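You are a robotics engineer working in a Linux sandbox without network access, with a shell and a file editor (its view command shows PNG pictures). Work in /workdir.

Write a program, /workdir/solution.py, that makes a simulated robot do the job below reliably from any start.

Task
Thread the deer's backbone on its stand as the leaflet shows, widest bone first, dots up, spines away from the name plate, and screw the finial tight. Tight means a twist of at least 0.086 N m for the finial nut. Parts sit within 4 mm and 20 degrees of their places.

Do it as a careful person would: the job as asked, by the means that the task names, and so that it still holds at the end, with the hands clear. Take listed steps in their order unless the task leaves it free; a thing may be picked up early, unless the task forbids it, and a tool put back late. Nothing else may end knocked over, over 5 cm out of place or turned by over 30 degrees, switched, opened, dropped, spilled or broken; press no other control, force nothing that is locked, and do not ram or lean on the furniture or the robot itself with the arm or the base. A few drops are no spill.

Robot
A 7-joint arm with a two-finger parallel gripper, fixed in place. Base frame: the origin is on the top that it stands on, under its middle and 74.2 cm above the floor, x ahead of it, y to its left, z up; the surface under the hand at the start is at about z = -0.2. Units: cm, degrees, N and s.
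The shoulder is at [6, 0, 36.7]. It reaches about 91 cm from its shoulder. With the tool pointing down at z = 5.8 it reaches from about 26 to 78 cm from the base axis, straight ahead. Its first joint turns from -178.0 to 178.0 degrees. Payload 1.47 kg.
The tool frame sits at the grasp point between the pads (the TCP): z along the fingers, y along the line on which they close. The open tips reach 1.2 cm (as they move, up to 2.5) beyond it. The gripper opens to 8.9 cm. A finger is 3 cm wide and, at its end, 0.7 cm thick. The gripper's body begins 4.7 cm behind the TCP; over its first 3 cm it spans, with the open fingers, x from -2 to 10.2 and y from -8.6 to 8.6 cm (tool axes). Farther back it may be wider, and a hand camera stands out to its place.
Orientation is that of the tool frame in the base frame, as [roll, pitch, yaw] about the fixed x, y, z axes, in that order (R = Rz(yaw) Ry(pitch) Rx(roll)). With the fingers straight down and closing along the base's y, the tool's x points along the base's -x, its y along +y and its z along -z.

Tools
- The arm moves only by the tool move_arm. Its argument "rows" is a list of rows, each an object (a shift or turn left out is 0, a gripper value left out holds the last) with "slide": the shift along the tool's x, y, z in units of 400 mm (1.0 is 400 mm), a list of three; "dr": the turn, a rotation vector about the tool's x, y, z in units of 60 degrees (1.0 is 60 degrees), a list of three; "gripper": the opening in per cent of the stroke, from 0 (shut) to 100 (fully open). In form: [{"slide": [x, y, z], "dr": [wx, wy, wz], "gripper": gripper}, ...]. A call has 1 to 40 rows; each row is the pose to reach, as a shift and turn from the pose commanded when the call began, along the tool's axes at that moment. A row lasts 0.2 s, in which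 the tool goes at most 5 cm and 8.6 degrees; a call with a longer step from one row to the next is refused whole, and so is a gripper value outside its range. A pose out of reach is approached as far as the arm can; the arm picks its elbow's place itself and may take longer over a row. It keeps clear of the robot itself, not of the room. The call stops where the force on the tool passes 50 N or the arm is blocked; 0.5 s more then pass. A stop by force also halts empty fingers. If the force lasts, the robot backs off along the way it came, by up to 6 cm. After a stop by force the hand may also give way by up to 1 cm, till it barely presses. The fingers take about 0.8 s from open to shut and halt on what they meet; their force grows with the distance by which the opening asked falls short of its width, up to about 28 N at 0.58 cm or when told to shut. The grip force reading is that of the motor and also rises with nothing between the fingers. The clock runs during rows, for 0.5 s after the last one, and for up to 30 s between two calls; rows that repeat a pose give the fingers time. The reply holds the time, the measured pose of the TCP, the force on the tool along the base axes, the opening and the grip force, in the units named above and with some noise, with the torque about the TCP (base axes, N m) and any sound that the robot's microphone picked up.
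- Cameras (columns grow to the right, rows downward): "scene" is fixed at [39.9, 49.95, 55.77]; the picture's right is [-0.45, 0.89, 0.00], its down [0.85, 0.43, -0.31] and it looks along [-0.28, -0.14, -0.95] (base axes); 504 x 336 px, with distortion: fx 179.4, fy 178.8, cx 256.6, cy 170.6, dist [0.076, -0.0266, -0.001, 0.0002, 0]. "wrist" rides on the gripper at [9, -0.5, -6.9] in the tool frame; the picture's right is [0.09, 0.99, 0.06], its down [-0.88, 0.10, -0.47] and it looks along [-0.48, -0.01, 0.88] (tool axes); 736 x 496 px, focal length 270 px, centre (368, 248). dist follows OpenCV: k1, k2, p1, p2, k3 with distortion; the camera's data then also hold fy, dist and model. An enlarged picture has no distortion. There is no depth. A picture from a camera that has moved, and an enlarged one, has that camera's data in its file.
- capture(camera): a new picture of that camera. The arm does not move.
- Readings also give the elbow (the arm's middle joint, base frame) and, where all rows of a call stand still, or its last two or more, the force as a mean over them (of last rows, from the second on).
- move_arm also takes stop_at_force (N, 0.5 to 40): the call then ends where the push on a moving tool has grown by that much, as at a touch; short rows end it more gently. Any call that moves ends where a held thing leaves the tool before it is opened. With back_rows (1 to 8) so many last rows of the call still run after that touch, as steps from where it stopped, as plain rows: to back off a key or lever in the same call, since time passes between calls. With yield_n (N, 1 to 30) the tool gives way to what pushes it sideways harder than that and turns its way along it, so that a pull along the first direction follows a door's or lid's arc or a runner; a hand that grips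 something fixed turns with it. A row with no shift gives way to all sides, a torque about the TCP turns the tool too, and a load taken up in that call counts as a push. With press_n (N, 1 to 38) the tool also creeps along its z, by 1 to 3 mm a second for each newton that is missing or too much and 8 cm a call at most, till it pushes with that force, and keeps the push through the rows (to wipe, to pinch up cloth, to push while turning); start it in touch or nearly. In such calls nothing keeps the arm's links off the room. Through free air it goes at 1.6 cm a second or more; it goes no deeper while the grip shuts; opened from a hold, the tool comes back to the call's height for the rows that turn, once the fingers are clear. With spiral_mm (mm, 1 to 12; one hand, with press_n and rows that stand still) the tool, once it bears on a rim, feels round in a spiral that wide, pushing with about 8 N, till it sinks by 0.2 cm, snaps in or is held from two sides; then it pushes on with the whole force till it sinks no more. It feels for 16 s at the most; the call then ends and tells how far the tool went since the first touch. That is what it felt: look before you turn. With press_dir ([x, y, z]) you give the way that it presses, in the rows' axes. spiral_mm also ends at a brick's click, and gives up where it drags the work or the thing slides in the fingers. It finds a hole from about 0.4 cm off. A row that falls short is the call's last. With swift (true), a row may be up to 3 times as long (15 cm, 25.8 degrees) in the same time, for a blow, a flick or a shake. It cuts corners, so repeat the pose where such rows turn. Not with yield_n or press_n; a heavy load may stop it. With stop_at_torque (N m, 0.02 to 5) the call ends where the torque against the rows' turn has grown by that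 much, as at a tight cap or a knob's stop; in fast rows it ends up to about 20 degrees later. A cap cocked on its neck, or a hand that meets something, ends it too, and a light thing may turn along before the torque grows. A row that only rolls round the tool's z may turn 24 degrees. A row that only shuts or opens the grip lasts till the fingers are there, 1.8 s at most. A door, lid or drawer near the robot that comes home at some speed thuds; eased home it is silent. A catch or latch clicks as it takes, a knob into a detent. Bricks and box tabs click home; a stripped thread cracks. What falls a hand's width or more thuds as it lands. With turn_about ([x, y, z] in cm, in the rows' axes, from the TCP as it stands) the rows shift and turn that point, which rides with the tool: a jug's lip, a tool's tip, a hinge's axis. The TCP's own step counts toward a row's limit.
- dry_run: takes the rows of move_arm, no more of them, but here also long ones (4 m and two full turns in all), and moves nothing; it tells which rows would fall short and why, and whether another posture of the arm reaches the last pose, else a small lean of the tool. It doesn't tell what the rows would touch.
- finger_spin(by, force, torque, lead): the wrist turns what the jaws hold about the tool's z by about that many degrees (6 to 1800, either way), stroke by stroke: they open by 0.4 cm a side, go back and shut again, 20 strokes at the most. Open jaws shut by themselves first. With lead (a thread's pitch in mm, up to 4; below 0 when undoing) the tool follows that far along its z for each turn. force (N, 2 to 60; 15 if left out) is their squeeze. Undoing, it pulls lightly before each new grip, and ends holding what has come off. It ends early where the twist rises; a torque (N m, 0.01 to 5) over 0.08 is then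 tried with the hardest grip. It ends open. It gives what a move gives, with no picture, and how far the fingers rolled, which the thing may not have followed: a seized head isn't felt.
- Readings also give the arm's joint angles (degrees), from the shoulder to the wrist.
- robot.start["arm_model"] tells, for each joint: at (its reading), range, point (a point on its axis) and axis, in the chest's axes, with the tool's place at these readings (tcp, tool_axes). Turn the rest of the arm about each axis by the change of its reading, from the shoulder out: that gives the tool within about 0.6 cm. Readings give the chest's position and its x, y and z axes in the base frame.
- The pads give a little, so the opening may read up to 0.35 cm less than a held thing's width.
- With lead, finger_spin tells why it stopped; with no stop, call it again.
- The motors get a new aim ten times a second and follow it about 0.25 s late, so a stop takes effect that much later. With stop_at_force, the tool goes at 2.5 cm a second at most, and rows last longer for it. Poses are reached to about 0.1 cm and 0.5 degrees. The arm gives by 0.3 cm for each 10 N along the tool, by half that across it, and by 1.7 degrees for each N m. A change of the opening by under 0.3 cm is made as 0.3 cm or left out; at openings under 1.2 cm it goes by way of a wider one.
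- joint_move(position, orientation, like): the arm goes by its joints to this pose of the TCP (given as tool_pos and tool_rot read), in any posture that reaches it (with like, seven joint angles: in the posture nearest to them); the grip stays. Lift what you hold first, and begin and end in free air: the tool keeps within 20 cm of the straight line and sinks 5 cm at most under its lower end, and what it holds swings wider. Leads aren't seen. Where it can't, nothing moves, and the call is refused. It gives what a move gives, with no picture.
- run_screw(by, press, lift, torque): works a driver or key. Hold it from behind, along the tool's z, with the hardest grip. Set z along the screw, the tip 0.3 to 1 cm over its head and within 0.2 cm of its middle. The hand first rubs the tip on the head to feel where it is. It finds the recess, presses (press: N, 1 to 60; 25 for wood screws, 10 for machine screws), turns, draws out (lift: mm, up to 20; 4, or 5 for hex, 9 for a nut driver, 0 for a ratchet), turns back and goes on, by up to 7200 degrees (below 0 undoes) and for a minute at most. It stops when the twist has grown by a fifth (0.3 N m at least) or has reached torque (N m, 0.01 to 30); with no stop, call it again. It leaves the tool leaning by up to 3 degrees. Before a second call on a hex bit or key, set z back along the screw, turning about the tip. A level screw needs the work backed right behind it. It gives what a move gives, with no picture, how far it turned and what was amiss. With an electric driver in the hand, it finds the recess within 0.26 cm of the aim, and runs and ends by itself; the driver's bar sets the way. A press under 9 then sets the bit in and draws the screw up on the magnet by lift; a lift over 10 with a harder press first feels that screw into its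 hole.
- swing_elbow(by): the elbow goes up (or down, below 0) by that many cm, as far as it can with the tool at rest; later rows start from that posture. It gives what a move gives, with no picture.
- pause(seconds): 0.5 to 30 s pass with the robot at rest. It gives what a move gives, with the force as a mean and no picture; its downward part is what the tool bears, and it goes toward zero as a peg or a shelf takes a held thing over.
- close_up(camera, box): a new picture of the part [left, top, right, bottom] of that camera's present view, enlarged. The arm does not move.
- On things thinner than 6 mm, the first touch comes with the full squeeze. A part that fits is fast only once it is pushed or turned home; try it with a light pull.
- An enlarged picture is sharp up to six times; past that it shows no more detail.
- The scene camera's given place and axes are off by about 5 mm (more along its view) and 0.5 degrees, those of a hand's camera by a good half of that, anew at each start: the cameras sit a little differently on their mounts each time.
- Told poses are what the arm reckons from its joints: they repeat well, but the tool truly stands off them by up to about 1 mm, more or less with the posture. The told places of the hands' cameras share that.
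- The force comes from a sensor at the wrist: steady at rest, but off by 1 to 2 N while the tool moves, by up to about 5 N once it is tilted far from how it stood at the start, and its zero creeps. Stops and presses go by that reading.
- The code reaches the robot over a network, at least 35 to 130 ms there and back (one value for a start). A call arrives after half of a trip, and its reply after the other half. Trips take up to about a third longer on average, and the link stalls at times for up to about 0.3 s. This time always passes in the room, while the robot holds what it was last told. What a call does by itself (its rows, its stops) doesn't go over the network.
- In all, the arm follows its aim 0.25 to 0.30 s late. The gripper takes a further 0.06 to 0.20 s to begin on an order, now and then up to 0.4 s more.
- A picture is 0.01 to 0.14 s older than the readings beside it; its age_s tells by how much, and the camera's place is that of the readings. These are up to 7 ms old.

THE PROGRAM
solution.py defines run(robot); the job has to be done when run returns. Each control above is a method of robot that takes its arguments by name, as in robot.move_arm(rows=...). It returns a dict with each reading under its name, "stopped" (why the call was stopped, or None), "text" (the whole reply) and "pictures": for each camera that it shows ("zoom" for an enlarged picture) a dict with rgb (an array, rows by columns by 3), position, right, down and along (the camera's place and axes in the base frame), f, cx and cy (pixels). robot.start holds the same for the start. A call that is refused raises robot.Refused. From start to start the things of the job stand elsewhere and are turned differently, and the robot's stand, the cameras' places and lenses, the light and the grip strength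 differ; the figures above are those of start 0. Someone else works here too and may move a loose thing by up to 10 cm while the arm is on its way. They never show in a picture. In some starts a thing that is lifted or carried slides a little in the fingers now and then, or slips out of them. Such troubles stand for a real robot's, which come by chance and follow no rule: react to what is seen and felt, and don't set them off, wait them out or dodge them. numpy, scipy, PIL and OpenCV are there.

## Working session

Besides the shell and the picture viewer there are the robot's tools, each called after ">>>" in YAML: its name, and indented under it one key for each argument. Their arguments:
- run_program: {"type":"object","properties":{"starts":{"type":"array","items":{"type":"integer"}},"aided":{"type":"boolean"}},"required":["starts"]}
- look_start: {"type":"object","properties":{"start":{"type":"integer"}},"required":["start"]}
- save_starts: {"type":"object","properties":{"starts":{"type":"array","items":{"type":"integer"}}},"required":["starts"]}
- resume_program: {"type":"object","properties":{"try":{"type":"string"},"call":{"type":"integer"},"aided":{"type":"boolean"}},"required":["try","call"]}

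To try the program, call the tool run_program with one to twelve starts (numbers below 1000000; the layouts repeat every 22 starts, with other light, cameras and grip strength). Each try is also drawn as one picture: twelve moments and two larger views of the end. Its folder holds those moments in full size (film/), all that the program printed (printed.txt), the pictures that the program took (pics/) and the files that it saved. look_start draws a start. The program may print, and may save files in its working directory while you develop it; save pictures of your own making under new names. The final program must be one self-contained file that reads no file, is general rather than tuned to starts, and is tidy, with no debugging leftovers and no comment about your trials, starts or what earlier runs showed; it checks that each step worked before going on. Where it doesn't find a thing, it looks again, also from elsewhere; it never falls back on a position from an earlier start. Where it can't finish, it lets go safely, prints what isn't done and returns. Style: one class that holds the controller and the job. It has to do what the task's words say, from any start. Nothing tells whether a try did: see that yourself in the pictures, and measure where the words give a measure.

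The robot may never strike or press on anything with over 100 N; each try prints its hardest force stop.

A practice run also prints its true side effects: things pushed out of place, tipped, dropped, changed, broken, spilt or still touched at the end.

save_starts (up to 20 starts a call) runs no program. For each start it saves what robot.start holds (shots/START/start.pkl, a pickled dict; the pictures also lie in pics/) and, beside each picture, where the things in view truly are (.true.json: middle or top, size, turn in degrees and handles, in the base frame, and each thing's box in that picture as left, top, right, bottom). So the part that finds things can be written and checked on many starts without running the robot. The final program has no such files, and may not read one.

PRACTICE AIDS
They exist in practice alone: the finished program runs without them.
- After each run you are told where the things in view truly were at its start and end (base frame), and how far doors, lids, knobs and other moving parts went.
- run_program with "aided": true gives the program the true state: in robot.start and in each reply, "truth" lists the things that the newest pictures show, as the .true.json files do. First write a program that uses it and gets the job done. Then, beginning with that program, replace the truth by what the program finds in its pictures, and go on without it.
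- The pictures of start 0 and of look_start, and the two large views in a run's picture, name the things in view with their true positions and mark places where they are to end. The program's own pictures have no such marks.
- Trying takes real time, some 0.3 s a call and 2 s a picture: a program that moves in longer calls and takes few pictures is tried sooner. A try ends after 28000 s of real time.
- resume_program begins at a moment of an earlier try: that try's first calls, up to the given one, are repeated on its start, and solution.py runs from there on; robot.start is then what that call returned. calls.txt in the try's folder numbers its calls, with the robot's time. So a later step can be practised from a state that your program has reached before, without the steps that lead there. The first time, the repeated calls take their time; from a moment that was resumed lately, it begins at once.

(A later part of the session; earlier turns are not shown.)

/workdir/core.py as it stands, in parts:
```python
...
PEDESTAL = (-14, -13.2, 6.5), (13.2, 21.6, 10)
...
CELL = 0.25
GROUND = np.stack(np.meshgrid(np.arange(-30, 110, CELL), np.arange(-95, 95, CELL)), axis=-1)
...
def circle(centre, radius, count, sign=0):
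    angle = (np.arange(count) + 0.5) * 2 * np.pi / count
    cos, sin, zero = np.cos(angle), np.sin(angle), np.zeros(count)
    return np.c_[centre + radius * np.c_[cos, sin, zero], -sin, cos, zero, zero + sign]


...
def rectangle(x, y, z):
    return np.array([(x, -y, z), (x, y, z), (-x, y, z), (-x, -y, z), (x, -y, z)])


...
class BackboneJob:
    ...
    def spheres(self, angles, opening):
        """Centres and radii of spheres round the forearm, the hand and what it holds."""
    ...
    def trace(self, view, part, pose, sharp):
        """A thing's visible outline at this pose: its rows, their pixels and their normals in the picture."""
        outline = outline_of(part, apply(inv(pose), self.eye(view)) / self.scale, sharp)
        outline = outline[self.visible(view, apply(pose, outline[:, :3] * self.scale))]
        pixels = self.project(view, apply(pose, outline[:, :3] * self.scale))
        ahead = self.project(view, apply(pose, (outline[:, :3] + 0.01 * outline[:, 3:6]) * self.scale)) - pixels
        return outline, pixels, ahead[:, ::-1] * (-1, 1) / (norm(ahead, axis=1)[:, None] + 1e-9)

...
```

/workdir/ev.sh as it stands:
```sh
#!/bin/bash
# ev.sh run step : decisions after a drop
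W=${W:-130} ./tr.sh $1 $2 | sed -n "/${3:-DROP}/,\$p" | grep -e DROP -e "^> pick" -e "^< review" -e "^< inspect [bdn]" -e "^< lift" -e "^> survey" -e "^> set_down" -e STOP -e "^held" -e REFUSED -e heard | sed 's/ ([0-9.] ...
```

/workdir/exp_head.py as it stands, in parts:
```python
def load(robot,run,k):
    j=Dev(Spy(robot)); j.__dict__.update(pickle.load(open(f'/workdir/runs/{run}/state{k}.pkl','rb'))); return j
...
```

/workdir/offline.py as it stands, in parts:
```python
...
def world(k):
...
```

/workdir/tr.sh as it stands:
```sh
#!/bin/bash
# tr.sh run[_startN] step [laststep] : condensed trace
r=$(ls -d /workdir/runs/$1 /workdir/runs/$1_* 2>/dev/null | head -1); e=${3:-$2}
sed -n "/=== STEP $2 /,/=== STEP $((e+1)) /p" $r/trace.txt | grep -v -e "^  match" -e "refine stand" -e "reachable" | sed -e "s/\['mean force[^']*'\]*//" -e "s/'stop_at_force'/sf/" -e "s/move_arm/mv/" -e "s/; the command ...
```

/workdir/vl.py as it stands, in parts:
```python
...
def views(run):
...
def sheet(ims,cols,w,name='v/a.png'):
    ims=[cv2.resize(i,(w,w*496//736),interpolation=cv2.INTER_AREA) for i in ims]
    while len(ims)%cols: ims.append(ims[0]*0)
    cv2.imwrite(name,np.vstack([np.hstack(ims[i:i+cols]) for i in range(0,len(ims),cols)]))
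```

View /workdir/runs/024_start11/film.png

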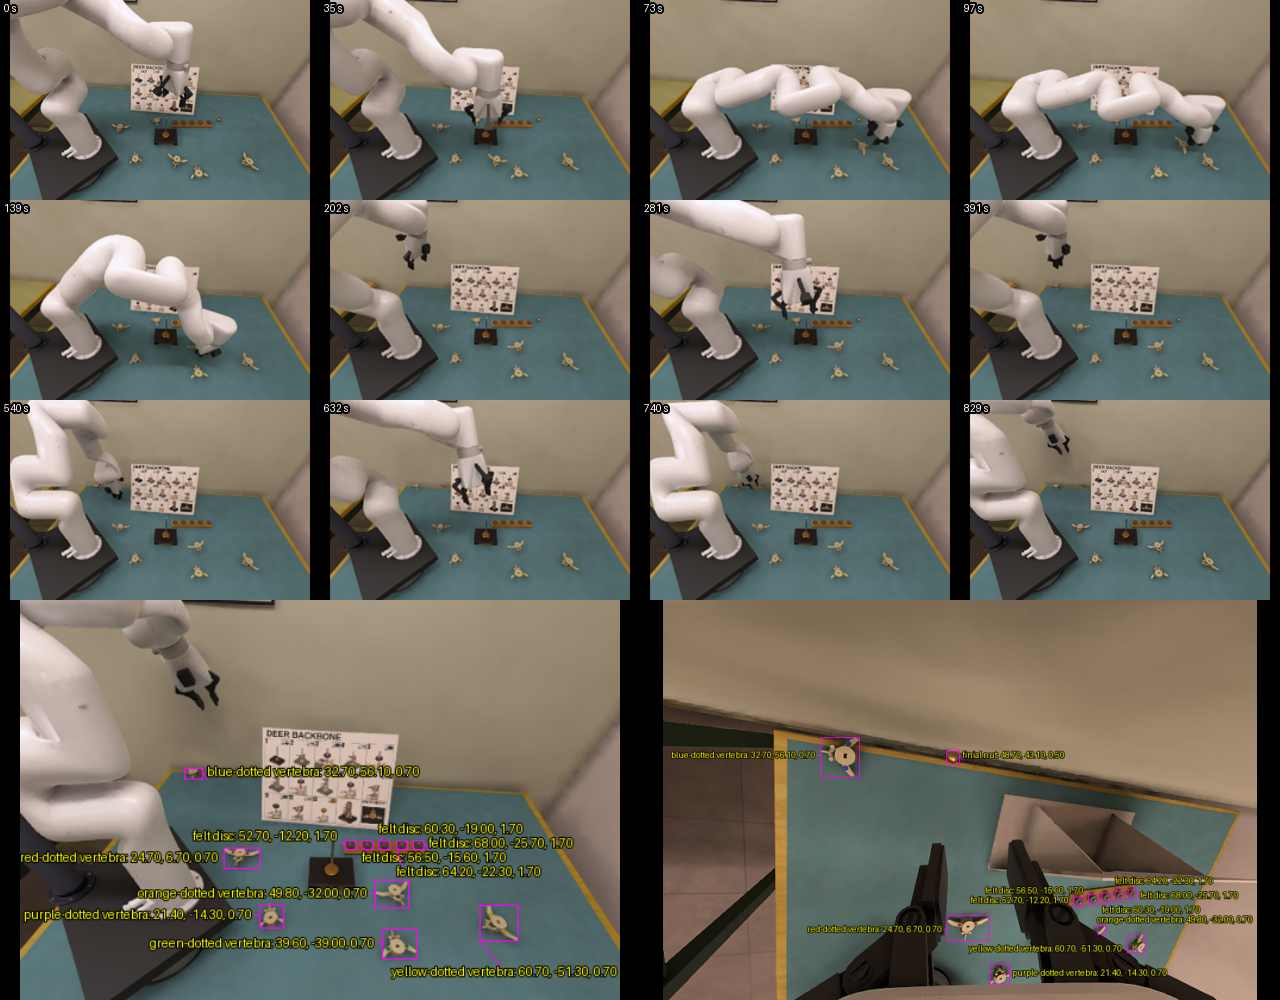

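```bash
cd /workdir && cat > t12.py <<'EOF'
from offline import *
import glob,re
mats={}
for f in sorted(glob.glob('runs/0*_start*/state2.pkl')):
    k=int(re.search(r'start(\d+)',f)[1])%22; mats[k]=pickle.load(open(f,'rb'))['mat']
pickle.dump(mats,open('mats.pkl','wb'))
ims=[]
for k in sorted(mats):
    j=world(k); im=np.uint8(np.dstack([mats[k]*120]*3)).copy(); px=lambda p:tuple(int(a) for a in (np.array(p)[:2]-GROUND[0,0])/CELL)
    hull=cv2.convexHull(np.float32(GROUND[mats[k]])); cv2.polylines(im,[np.int32([px(p) for p in hull[:,0]])],True,(0,255,255),3)
    for p in j.loose+[j.stand]: cv2.circle(im,px(p.pose[:3,3]),10,(255,255,255) if p.kind=='bone' else (0,0,255),-1)
    cv2.rectangle(im,px(PEDESTAL[0]),px(PEDESTAL[1]),(255,100,0),3)
    d=min(cv2.pointPolygonTest(hull,tuple(p.pose[:2,3]),True) for p in j.loose)
    im=np.ascontiguousarray(im.transpose(1,0,2)[::-1,::-1]); cv2.putText(im,f'{k} d{d:.0f}',(10,60),0,2,(0,255,0),4); ims.append(cv2.resize(im,(266,168),interpolation=cv2.INTER_AREA))
while len(ims)%6: ims.append(ims[0]*0)
cv2.imwrite('v/a.png',np.vstack([np.hstack(ims[i:i+6]) for i in range(0,len(ims),6)]))
ims=[]
for k in range(22):
    f=sorted(glob.glob(f'runs/0*_start{k}/film.png'))[-1]; im=cv2.resize(cv2.imread(f)[:200,10:310],(266,177)); cv2.putText(im,str(k),(220,25),0,.8,(0,255,0),2); ims.append(im)
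while len(ims)%6: ims.append(ims[0]*0)
cv2.imwrite('v/b.png',np.vstack([np.hstack(ims[i:i+6]) for i in range(0,len(ims),6)]))
EOF
python3 t12.py
```

```text
(no output)
```

View /workdir/v/a.png

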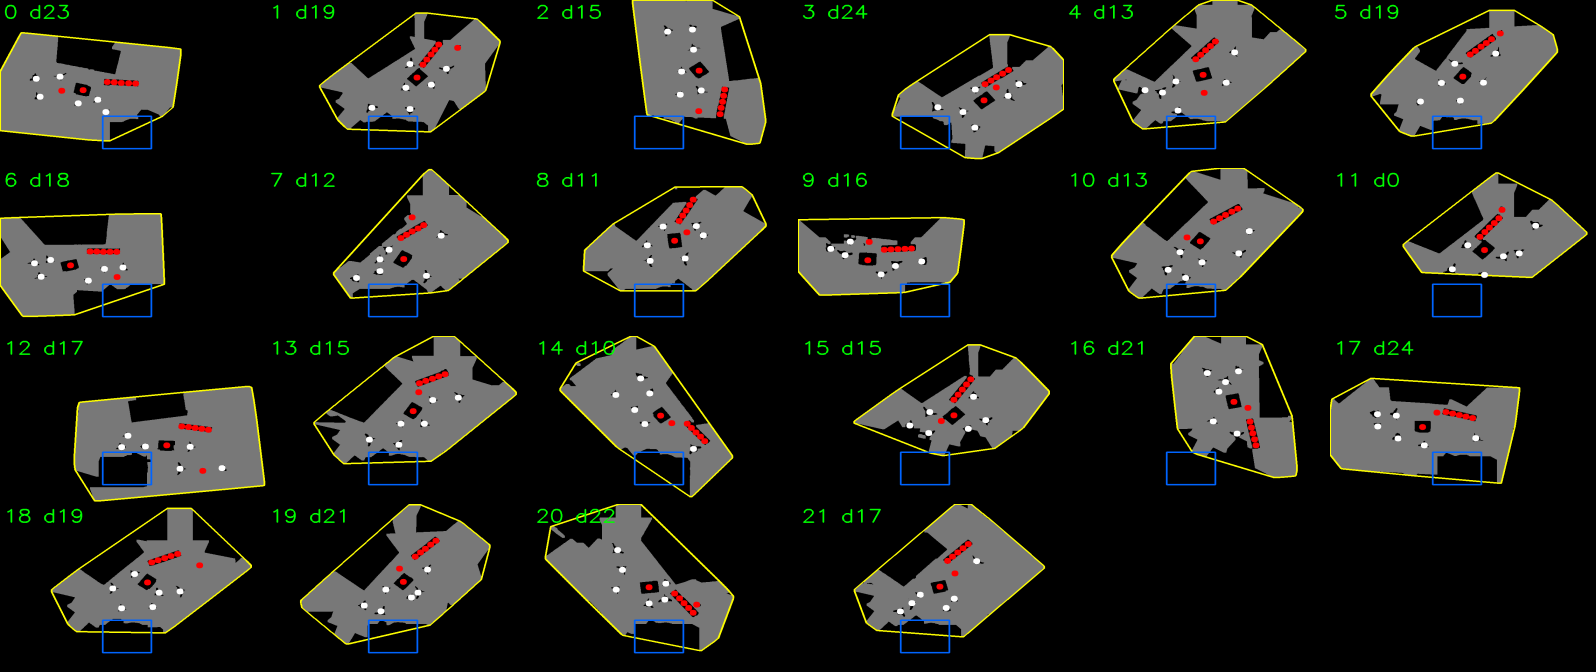

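View /workdir/v/b.png

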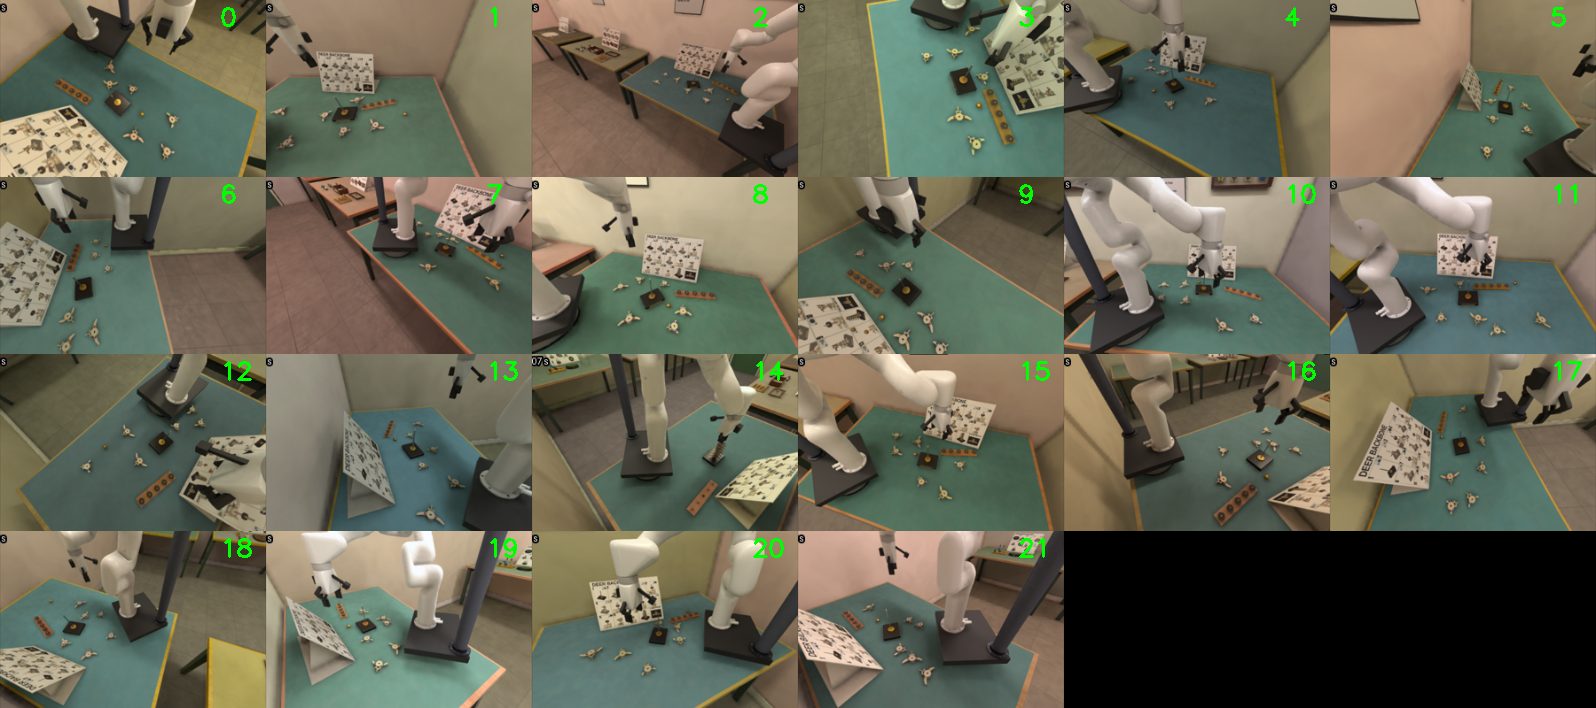

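```bash
cd /workdir && for s in 1 3 11; do echo "## $s"; N=12 ./ev.sh 024_start$s 3; done; n=$(grep -n "^< review None" runs/024_start1/trace.txt | head -1 | cut -d: -f1); sed -n "$((n-14)),$((n))p" runs/024_start1/trace.txt | cut -c1-150; for s in 1 3 11; do grep -B3 "^< review None" runs/024_start$s/trace.txt | grep -o "pic\[[0-9]*" | head -3| tr '\n' ' '; echo; done
```

```text
## 1
## 3
## 11
   #120 t138.1 move_arm 2  [35.51, -38.78, 10.93] F [-0.4, -1.2, 0.0] Tz 0.02 w 2.2 0.1  ['mean force: [-0.71, -0.99, -0.17]']
   #121 t138.9 joint_move   [35.53, -38.76, 14.03] F [-1.3, -0.5, -0.2] Tz -0.13 w 2.2 0.1 q [ -72   56    3   76   33   99 -150]  
   #122 t141.7 joint_move   [37.06, -34.69, 10.75] F [0.7, 0.8, 0.5] Tz -0.04 w 2.2 0.0 q [-37  22  -2 132 -69  33 -47]  
> review bone0 [ 36.   -37.5    0.87] yaw 160.0 tilt 90.0
   #123 t142.8 pause  {'seconds': 0.5} [37.05, -34.72, 10.72] F [0.4, 0.4, 0.3] Tz -0.03 w 2.2 0.0  ['mean force: [0.44, 0.6, 0.22]']
  match bone pic55 score 0.27 [ 33.2  -39.46  -0.77]
  refine bone pic[55] q0.27 [ 33.44 -38.76  -0.28] yaw 84.6 tilt 0.0 d [0.24 0.7  0.49]
  match bone pic55 score 0.27 [ 33.2  -39.46  -0.77]
  refine bone pic[55] q0.25 [ 33.88 -37.93   0.35] yaw 72.1 tilt 7.0 d [0.68 1.54 1.12]
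  match bone pic55 score 0.36 [ 34.37 -38.75   0.33]
  refine bone pic[55] q0.25 [ 35.1  -36.78   1.45] yaw 117.2 tilt 26.9 d [0.73 1.98 1.12]
  match bone pic55 score 0.19 [ 33.51 -40.42   0.87]
  refine bone pic[55] q0.14 [ 32.02 -42.51  -0.29] yaw 176.8 tilt 96.2 d [-1.49 -2.1  -1.16]
< inspect None (1.3s)
< review None (2.2s)
pic[55 pic[62 
pic[55 pic[196 
```

```bash
cd /workdir && for s in 1 3 11; do echo "## $s"; N=14 ./ev.sh 024_start$s 3 fetch; done; cat > /tmp/t.py <<'EOF'
from vl import *
ims=[]
for run,ks in (('024_start1',(54,55,57,58)),('024_start3',(61,62,64,65)),('024_start11',(54,55,57,58))):
    V=views(run)
    for k in ks:
        im=cv2.imread(V[k]['file']); cv2.putText(im,f'{run[4:]} {k}',(10,30),0,1,(0,255,255),2); ims.append(im)
sheet(ims,4,400)
EOF
python3 /tmp/t.py
```

```text
## 1
> survey  [ 38.3 -45.2]
< inspect bone0 [ 62.18 -56.11   1.06] yaw -170.8 tilt 179.9
> pick bone0 [ 62.18 -56.11   1.06] yaw -170.8 tilt 179.9 [4]
< inspect bone0 [ 62.1  -55.81   1.06] yaw -170.4 tilt 180.0
< review bone0 [ 62.1  -55.81   1.06] yaw -170.4 tilt 180.0
< lift True
> set_down 90
> pick bone0 [ 36.   -37.5    0.87] yaw 160.0 tilt 90.0 [2]
< inspect bone0 [ 36.81 -37.52   1.06] yaw 158.9 tilt 180.0
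< review bone0 [ 36.81 -37.52   1.06] yaw 158.9 tilt 180.0
> pick bone0 [ 36.81 -37.52   1.06] yaw 158.9 tilt 180.0 [2]
< inspect bone0 [ 36.79 -37.54   1.06] yaw 159.0 tilt 180.0
< review bone0 [ 36.79 -37.54   1.06] yaw 159.0 tilt 180.0
< lift True
## 3
> survey  [  8.99 -51.31]
< inspect bone0 [  9.87 -63.8    1.28] yaw 33.3 tilt 180.0
> pick bone0 [  9.87 -63.8    1.28] yaw 33.3 tilt 180.0 [7]
< inspect bone0 [  9.9  -63.76   1.28] yaw 33.2 tilt 180.0
< review bone0 [  9.9  -63.76   1.28] yaw 33.2 tilt 180.0
< lift True
> set_down 180
> pick bone0 [ 11.   -47.75   1.28] yaw 60.0 tilt 180.0 [4]
< inspect bone0 [ 11.01 -47.8    1.28] yaw 60.2 tilt 180.0
< review bone0 [ 11.01 -47.8    1.28] yaw 60.2 tilt 180.0
< lift True
> set_down 90
> pick bone0 [ 12.   -47.5    1.09] yaw 100.0 tilt 90.0 [2]
< inspect bone0 [ 11.05 -47.61   1.28] yaw 99.8 tilt 180.0
## 11
> survey  [ 52.21 -31.02]
< inspect bone1 [ 59.88 -39.07   1.61] yaw 60.8 tilt 180.0
> pick bone1 [ 59.88 -39.07   1.61] yaw 60.8 tilt 180.0 [8]
< inspect bone0 [ 59.94 -39.04   1.61] yaw 60.7 tilt 180.0
< review bone0 [ 59.94 -39.04   1.61] yaw 60.7 tilt 180.0
> survey  [ 63.73 -41.24]
< inspect bone1 [ 59.94 -39.02   1.61] yaw 60.5 tilt 180.0
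> pick bone1 [ 59.94 -39.02   1.61] yaw 60.5 tilt 180.0 [8]
< inspect bone1 [ 59.93 -39.04   1.61] yaw 60.8 tilt 180.0
< review bone1 [ 59.93 -39.04   1.61] yaw 60.8 tilt 180.0
< lift True
> set_down 180
> pick bone1 [ 50.25 -30.75   1.61] yaw -20.0 tilt 180.0 [4]
< inspect bone1 [ 50.26 -30.81  -0.25] yaw 159.7
```

View /workdir/v/a.png

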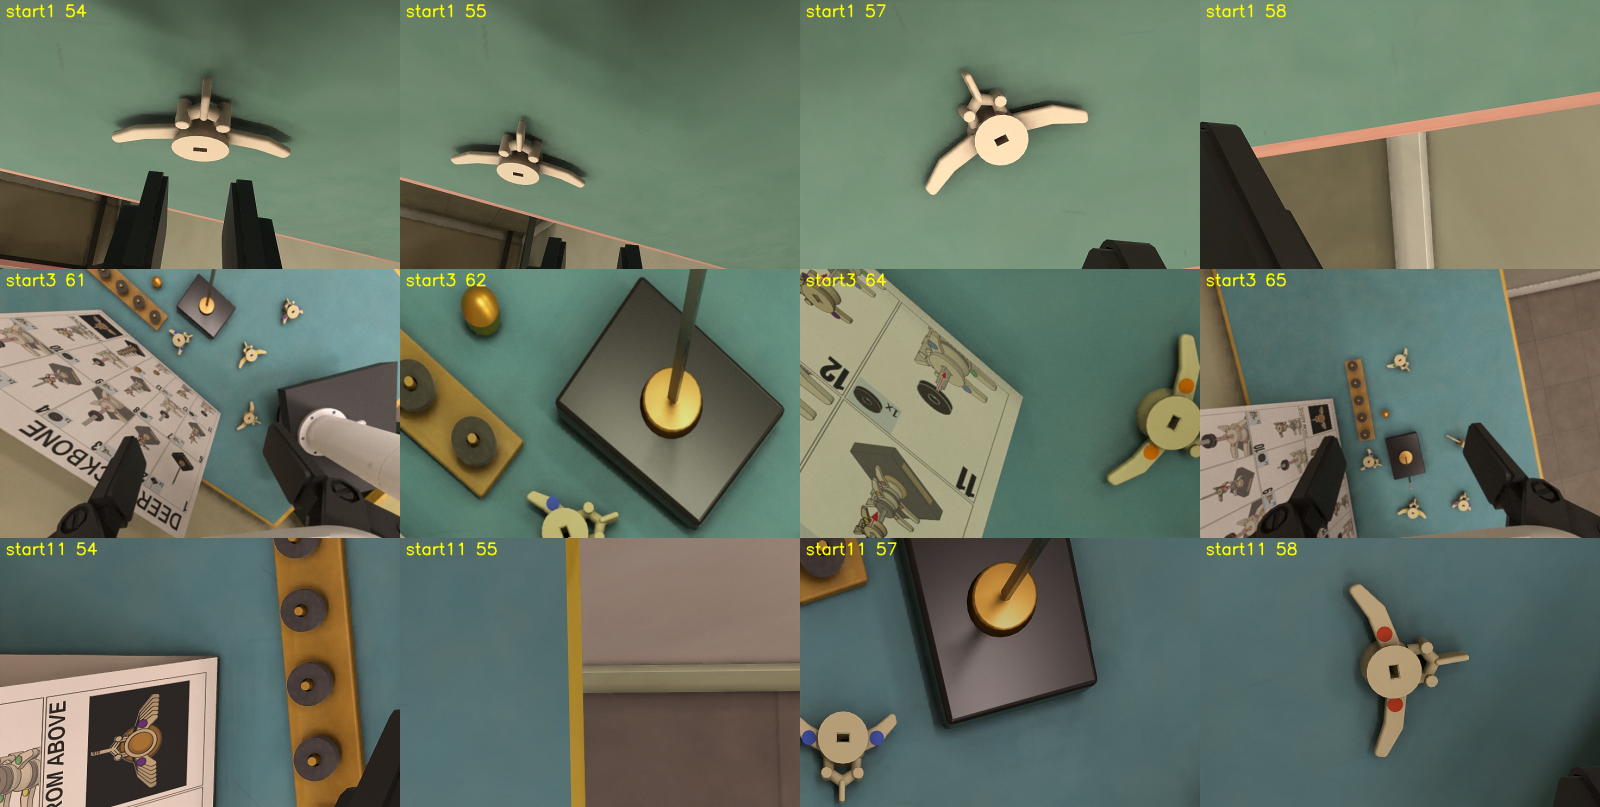

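```bash
cd /workdir && grep -n -B4 "< inspect bone0 \[ 59.94" runs/024_start11/trace.txt | cut -c1-140 | head; grep "^spot" runs/024_start1/trace.txt | grep -o "spot pic [0-9]*\|'bone', \[4[2-6].0, -3[5-9].0\]" | tr '\n' ' ' | cut -c1-900; echo; grep "^spot" runs/024_start3/trace.txt | grep -o "spot pic [0-9]*\|'bone', \[1[0-4].0, -\(4[6-9]\|5[01]\).0\]" | tr '\n' ' '| cut -c1-900; echo; N=30 ./ev.sh 024_start3 8 fetch | grep -v inspect; cat > /tmp/t.py <<'EOF'
from offline import *
import re
from scipy.spatial import ConvexHull
for k in (8,11):
    j=world(k); m=cv2.imread(f'runs/024_start{k}/map.png')[::-1,:,1]>0; E=ConvexHull(GROUND[m]).equations; out=[]
    for l in open(f'runs/024_start{k}/trace.txt'):
        q=re.search(r' q \[([^\]]*)\] STOP',l)
        if q:
            c,r=j.spheres(np.array(q[1].split(),float),2); d=(c[:,:2]@E[:,:2].T+E[:,2]).max(1)+r; out.append((round(d.max(),1),d.argmax()))
    print(k,*[f'{a}/{b}' for a,b in out[::4]])
EOF
python3 /tmp/t.py
```

```text
237-  match bone pic35 score 0.39 [ 60.28 -39.23   0.86]
238-  refine bone pic[35] q0.39 [ 60.03 -39.12  -0.14] yaw -119.0 tilt 6.1 d [-0.25  0.11 -1.  ]
239-  match bone pic35 score 0.44 [ 58.14 -38.07   1.41]
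240-  refine bone pic[35] q0.52 [ 58.37 -38.22   1.57] yaw 62.3 tilt 92.2 d [ 0.23 -0.16  0.16]
241:< inspect bone0 [ 59.94 -39.04   1.61] yaw 60.7 tilt 180.0 (1.5s)
spot pic 2 spot pic 20 spot pic 30 spot pic 48 spot pic 56 spot pic 63 'bone', [43.0, -38.0] spot pic 68 'bone', [43.0, -37.0] spot pic 73 spot pic 78 'bone', [44.0, -38.0] spot pic 84 spot pic 89 'bone', [43.0, -37.0] spot pic 94 spot pic 97 spot pic 104 'bone', [44.0, -38.0] spot pic 109 spot pic 112 spot pic 117 'bone', [44.0, -38.0] spot pic 122 'bone', [43.0, -37.0] spot pic 127 spot pic 134 'bone', [43.0, -38.0] spot pic 139 'bone', [43.0, -37.0] spot pic 144 spot pic 149 'bone', [44.0, -38.0] spot pic 155 spot pic 162 'bone', [43.0, -37.0] spot pic 167 spot pic 171 spot pic 176 'bone', [43.0, -37.0] spot pic 181 spot pic 185 spot pic 190 'bone', [44.0, -38.0] spot pic 195 'bone', [43.0, -37.0] spot pic 200 spot pic 211 'bone', [43.0, -37.0] spot pic 222 spot pic 232 spot pic 243 'bone', [44.0, -38.0] 

spot pic 2 spot pic 19 spot pic 24 spot pic 46 spot pic 56 'bone', [11.0, -48.0] spot pic 61 spot pic 65 spot pic 68 spot pic 70 spot pic 73 'bone', [11.0, -48.0] spot pic 77 spot pic 79 'bone', [12.0, -49.0] spot pic 84 spot pic 87 'bone', [12.0, -49.0] spot pic 90 spot pic 94 'bone', [12.0, -49.0] spot pic 99 'bone', [12.0, -49.0] spot pic 104 spot pic 109 'bone', [10.0, -48.0] spot pic 113 spot pic 117 spot pic 121 spot pic 123 spot pic 126 'bone', [10.0, -48.0] spot pic 130 spot pic 132 'bone', [12.0, -49.0] spot pic 137 spot pic 139 'bone', [12.0, -49.0] spot pic 142 spot pic 146 'bone', [12.0, -49.0] spot pic 151 'bone', [12.0, -48.0] spot pic 156 spot pic 165 spot pic 174 'bone', [11.0, -48.0] spot pic 179 spot pic 188 'bone', [10.0, -48.0] spot pic 197 'bone', [12.0, -49.0] spot pic 212 'bone',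 [10.0, -49.0] spot pic 219 spot pic 230 'bone', [12.0, -49.0] 

> survey  [ 19.32 -66.15]
> pick nut0 [  4.28 -72.89  -0.58] yaw 0.0 [31]
< review nut0 [  4.38 -72.84  -0.58] yaw 0.0
< lift True
> set_down 0
> pick nut0 [ -5.   -44.    -0.58] yaw -140.0 [24]
< review None
> survey  [ -4.97 -43.97]
> pick nut0 [-12.63 -36.53   1.42] yaw 40.8 tilt 151.8 [35]
< review nut0 [-12.5  -36.59   1.74] yaw 38.2 tilt 154.8
< lift True
> set_down 90
   #438 t633.1 mv 22 {sf: 3} [-3.94, -45.75, 2.49] F [0.8, -0.4, 0.9] Tz -0.09 w 2.29 24.7 STOP stopped in row 22: the force on th
> pick nut0 [ -4.25 -46.5    0.61] yaw -20.0 tilt 90.0 [2]
< review nut0 [ -4.38 -46.86   0.58] yaw -19.2 tilt 84.6
< lift True
> set_down 0
   #455 t664.8 mv 21 {sf: 3} [-2.57, -47.42, 2.16] F [0.2, 0.3, 0.2] Tz 0.05 w 2.44 24.5 STOP stopped in row 21: the force on the 
> pick nut0 [ -4.25 -46.5   -0.58] yaw -120.0 [47]
< review nut0 [ -4.21 -46.54  -0.58] yaw 0.0
< lift True
> set_down 0
> pick nut0 [ -4.25 -46.5   -0.58] yaw 140.0 [23]
8 3.9/5 3.4/9 3.2/5 3.0/5 3.4/9 3.1/4 3.3/5
11 3.7/5 3.9/5 3.5/15 2.2/15 4.2/5 3.7/5 4.3/5 4.2/5 4.3/5 3.1/9 2.8/9 3.2/5 3.2/9 3.2/9 4.2/5 3.4/5 2.8/9 3.4/5 2.7/9 4.0/5 3.3/5 3.4/5 3.3/5 3.7/5 2.3/9
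```

```bash
cd /workdir && W=140 ./tr.sh 024_start3 8 | sed -n '/^> set_down/,/^< set_down/p' | head -12; cat > /tmp/t.py <<'EOF'
from vl import *
import re
ims=[cv2.imread('runs/024_start11/o035_bone.jpg')]
for run,at in (('024_start1',(43.8,-37.1)),('024_start3',(12,-48.5))):
    V=views(run); ks=[]
    for l in open(f'runs/{run}/trace.txt'):
        m=re.search(r'refine bone pic\[(\d+)\] q([\d.]+) \[([^\]]*)\] yaw \S+ tilt (\S+)',l)
        if m and norm(np.array(m[3].split(),float)[:2]-at)<3 and float(m[4])>60 and int(m[1])>55: ks.append((int(m[1]),m[2]))
    print(ks)
    for k,q in ks[:12:2][:6 if len(ims)>1 else 5]: ims.append(cv2.imread(f'runs/{run}/o{k:03d}_bone.jpg'))
sheet(ims,4,400)
EOF
python3 /tmp/t.py
```

```text
> set_down 0
   #407 t582.5 joint_move   [-5.09, -44.92, 7.44] F [0.0, 0.0, 0.2] Tz -0.02 w 0.0 19.4 q [-104   26    1  135   28   13  -69] STOP the held
   #408 t585.9 joint_move   [-4.71, -43.8, 7.35] F [0.3, -0.3, -0.1] Tz -0.02 w 0.0 19.3 q [-100   24   -5  138  -23   11   59]  
   #409 t591.0 mv 22 {sf: 3} [-4.7, -43.81, 2.37] F [0.5, -0.1, 0.1] Tz -0.02 w 0.0 19.9  
   #410 t592.8 mv 2  [-4.7, -43.8, 2.36] F [0.5, -0.2, 0.1] Tz -0.02 w 3.87 0.0  
   #411 t594.0 mv 3  [-4.72, -43.79, 7.34] F [0.6, -0.1, -0.4] Tz -0.03 w 3.87 0.1  
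< set_down True (11.1s)
> set_down 90
   #436 t626.4 joint_move   [-8.18, -45.27, 3.25] F [0.2, 2.7, 8.6] Tz -0.07 w 2.29 24.8 q [-92  40 -12 142   2 -28 -16]  
   #437 t628.2 joint_move   [-3.92, -45.67, 7.12] F [0.6, -0.8, 0.2] Tz -0.1 w 2.29 24.6 q [-75  61 -18 145  14 -78  24]  
   #438 t633.1 mv 22 {sf: 3} [-3.94, -45.75, 2.49] F [0.8, -0.4, 0.9] Tz -0.09 w 2.29 24.7 STOP stopped in row 22: the force on the tool cha
   #439 t634.6 mv 2  [-3.94, -45.75, 2.48] F [0.6, -0.1, 0.6] Tz -0.07 w 3.87 0.1  
[(61, '0.25'), (62, '0.26'), (67, '0.34'), (71, '0.34'), (79, '0.38'), (124, '0.40'), (137, '0.43'), (142, '0.32'), (150, '0.27'), (178, '0.26'), (197, '0.43'), (244, '0.31')]
[(80, '0.34'), (88, '0.18'), (95, '0.27'), (133, '0.44'), (140, '0.25'), (147, '0.40'), (199, '0.21'), (231, '0.44')]
```

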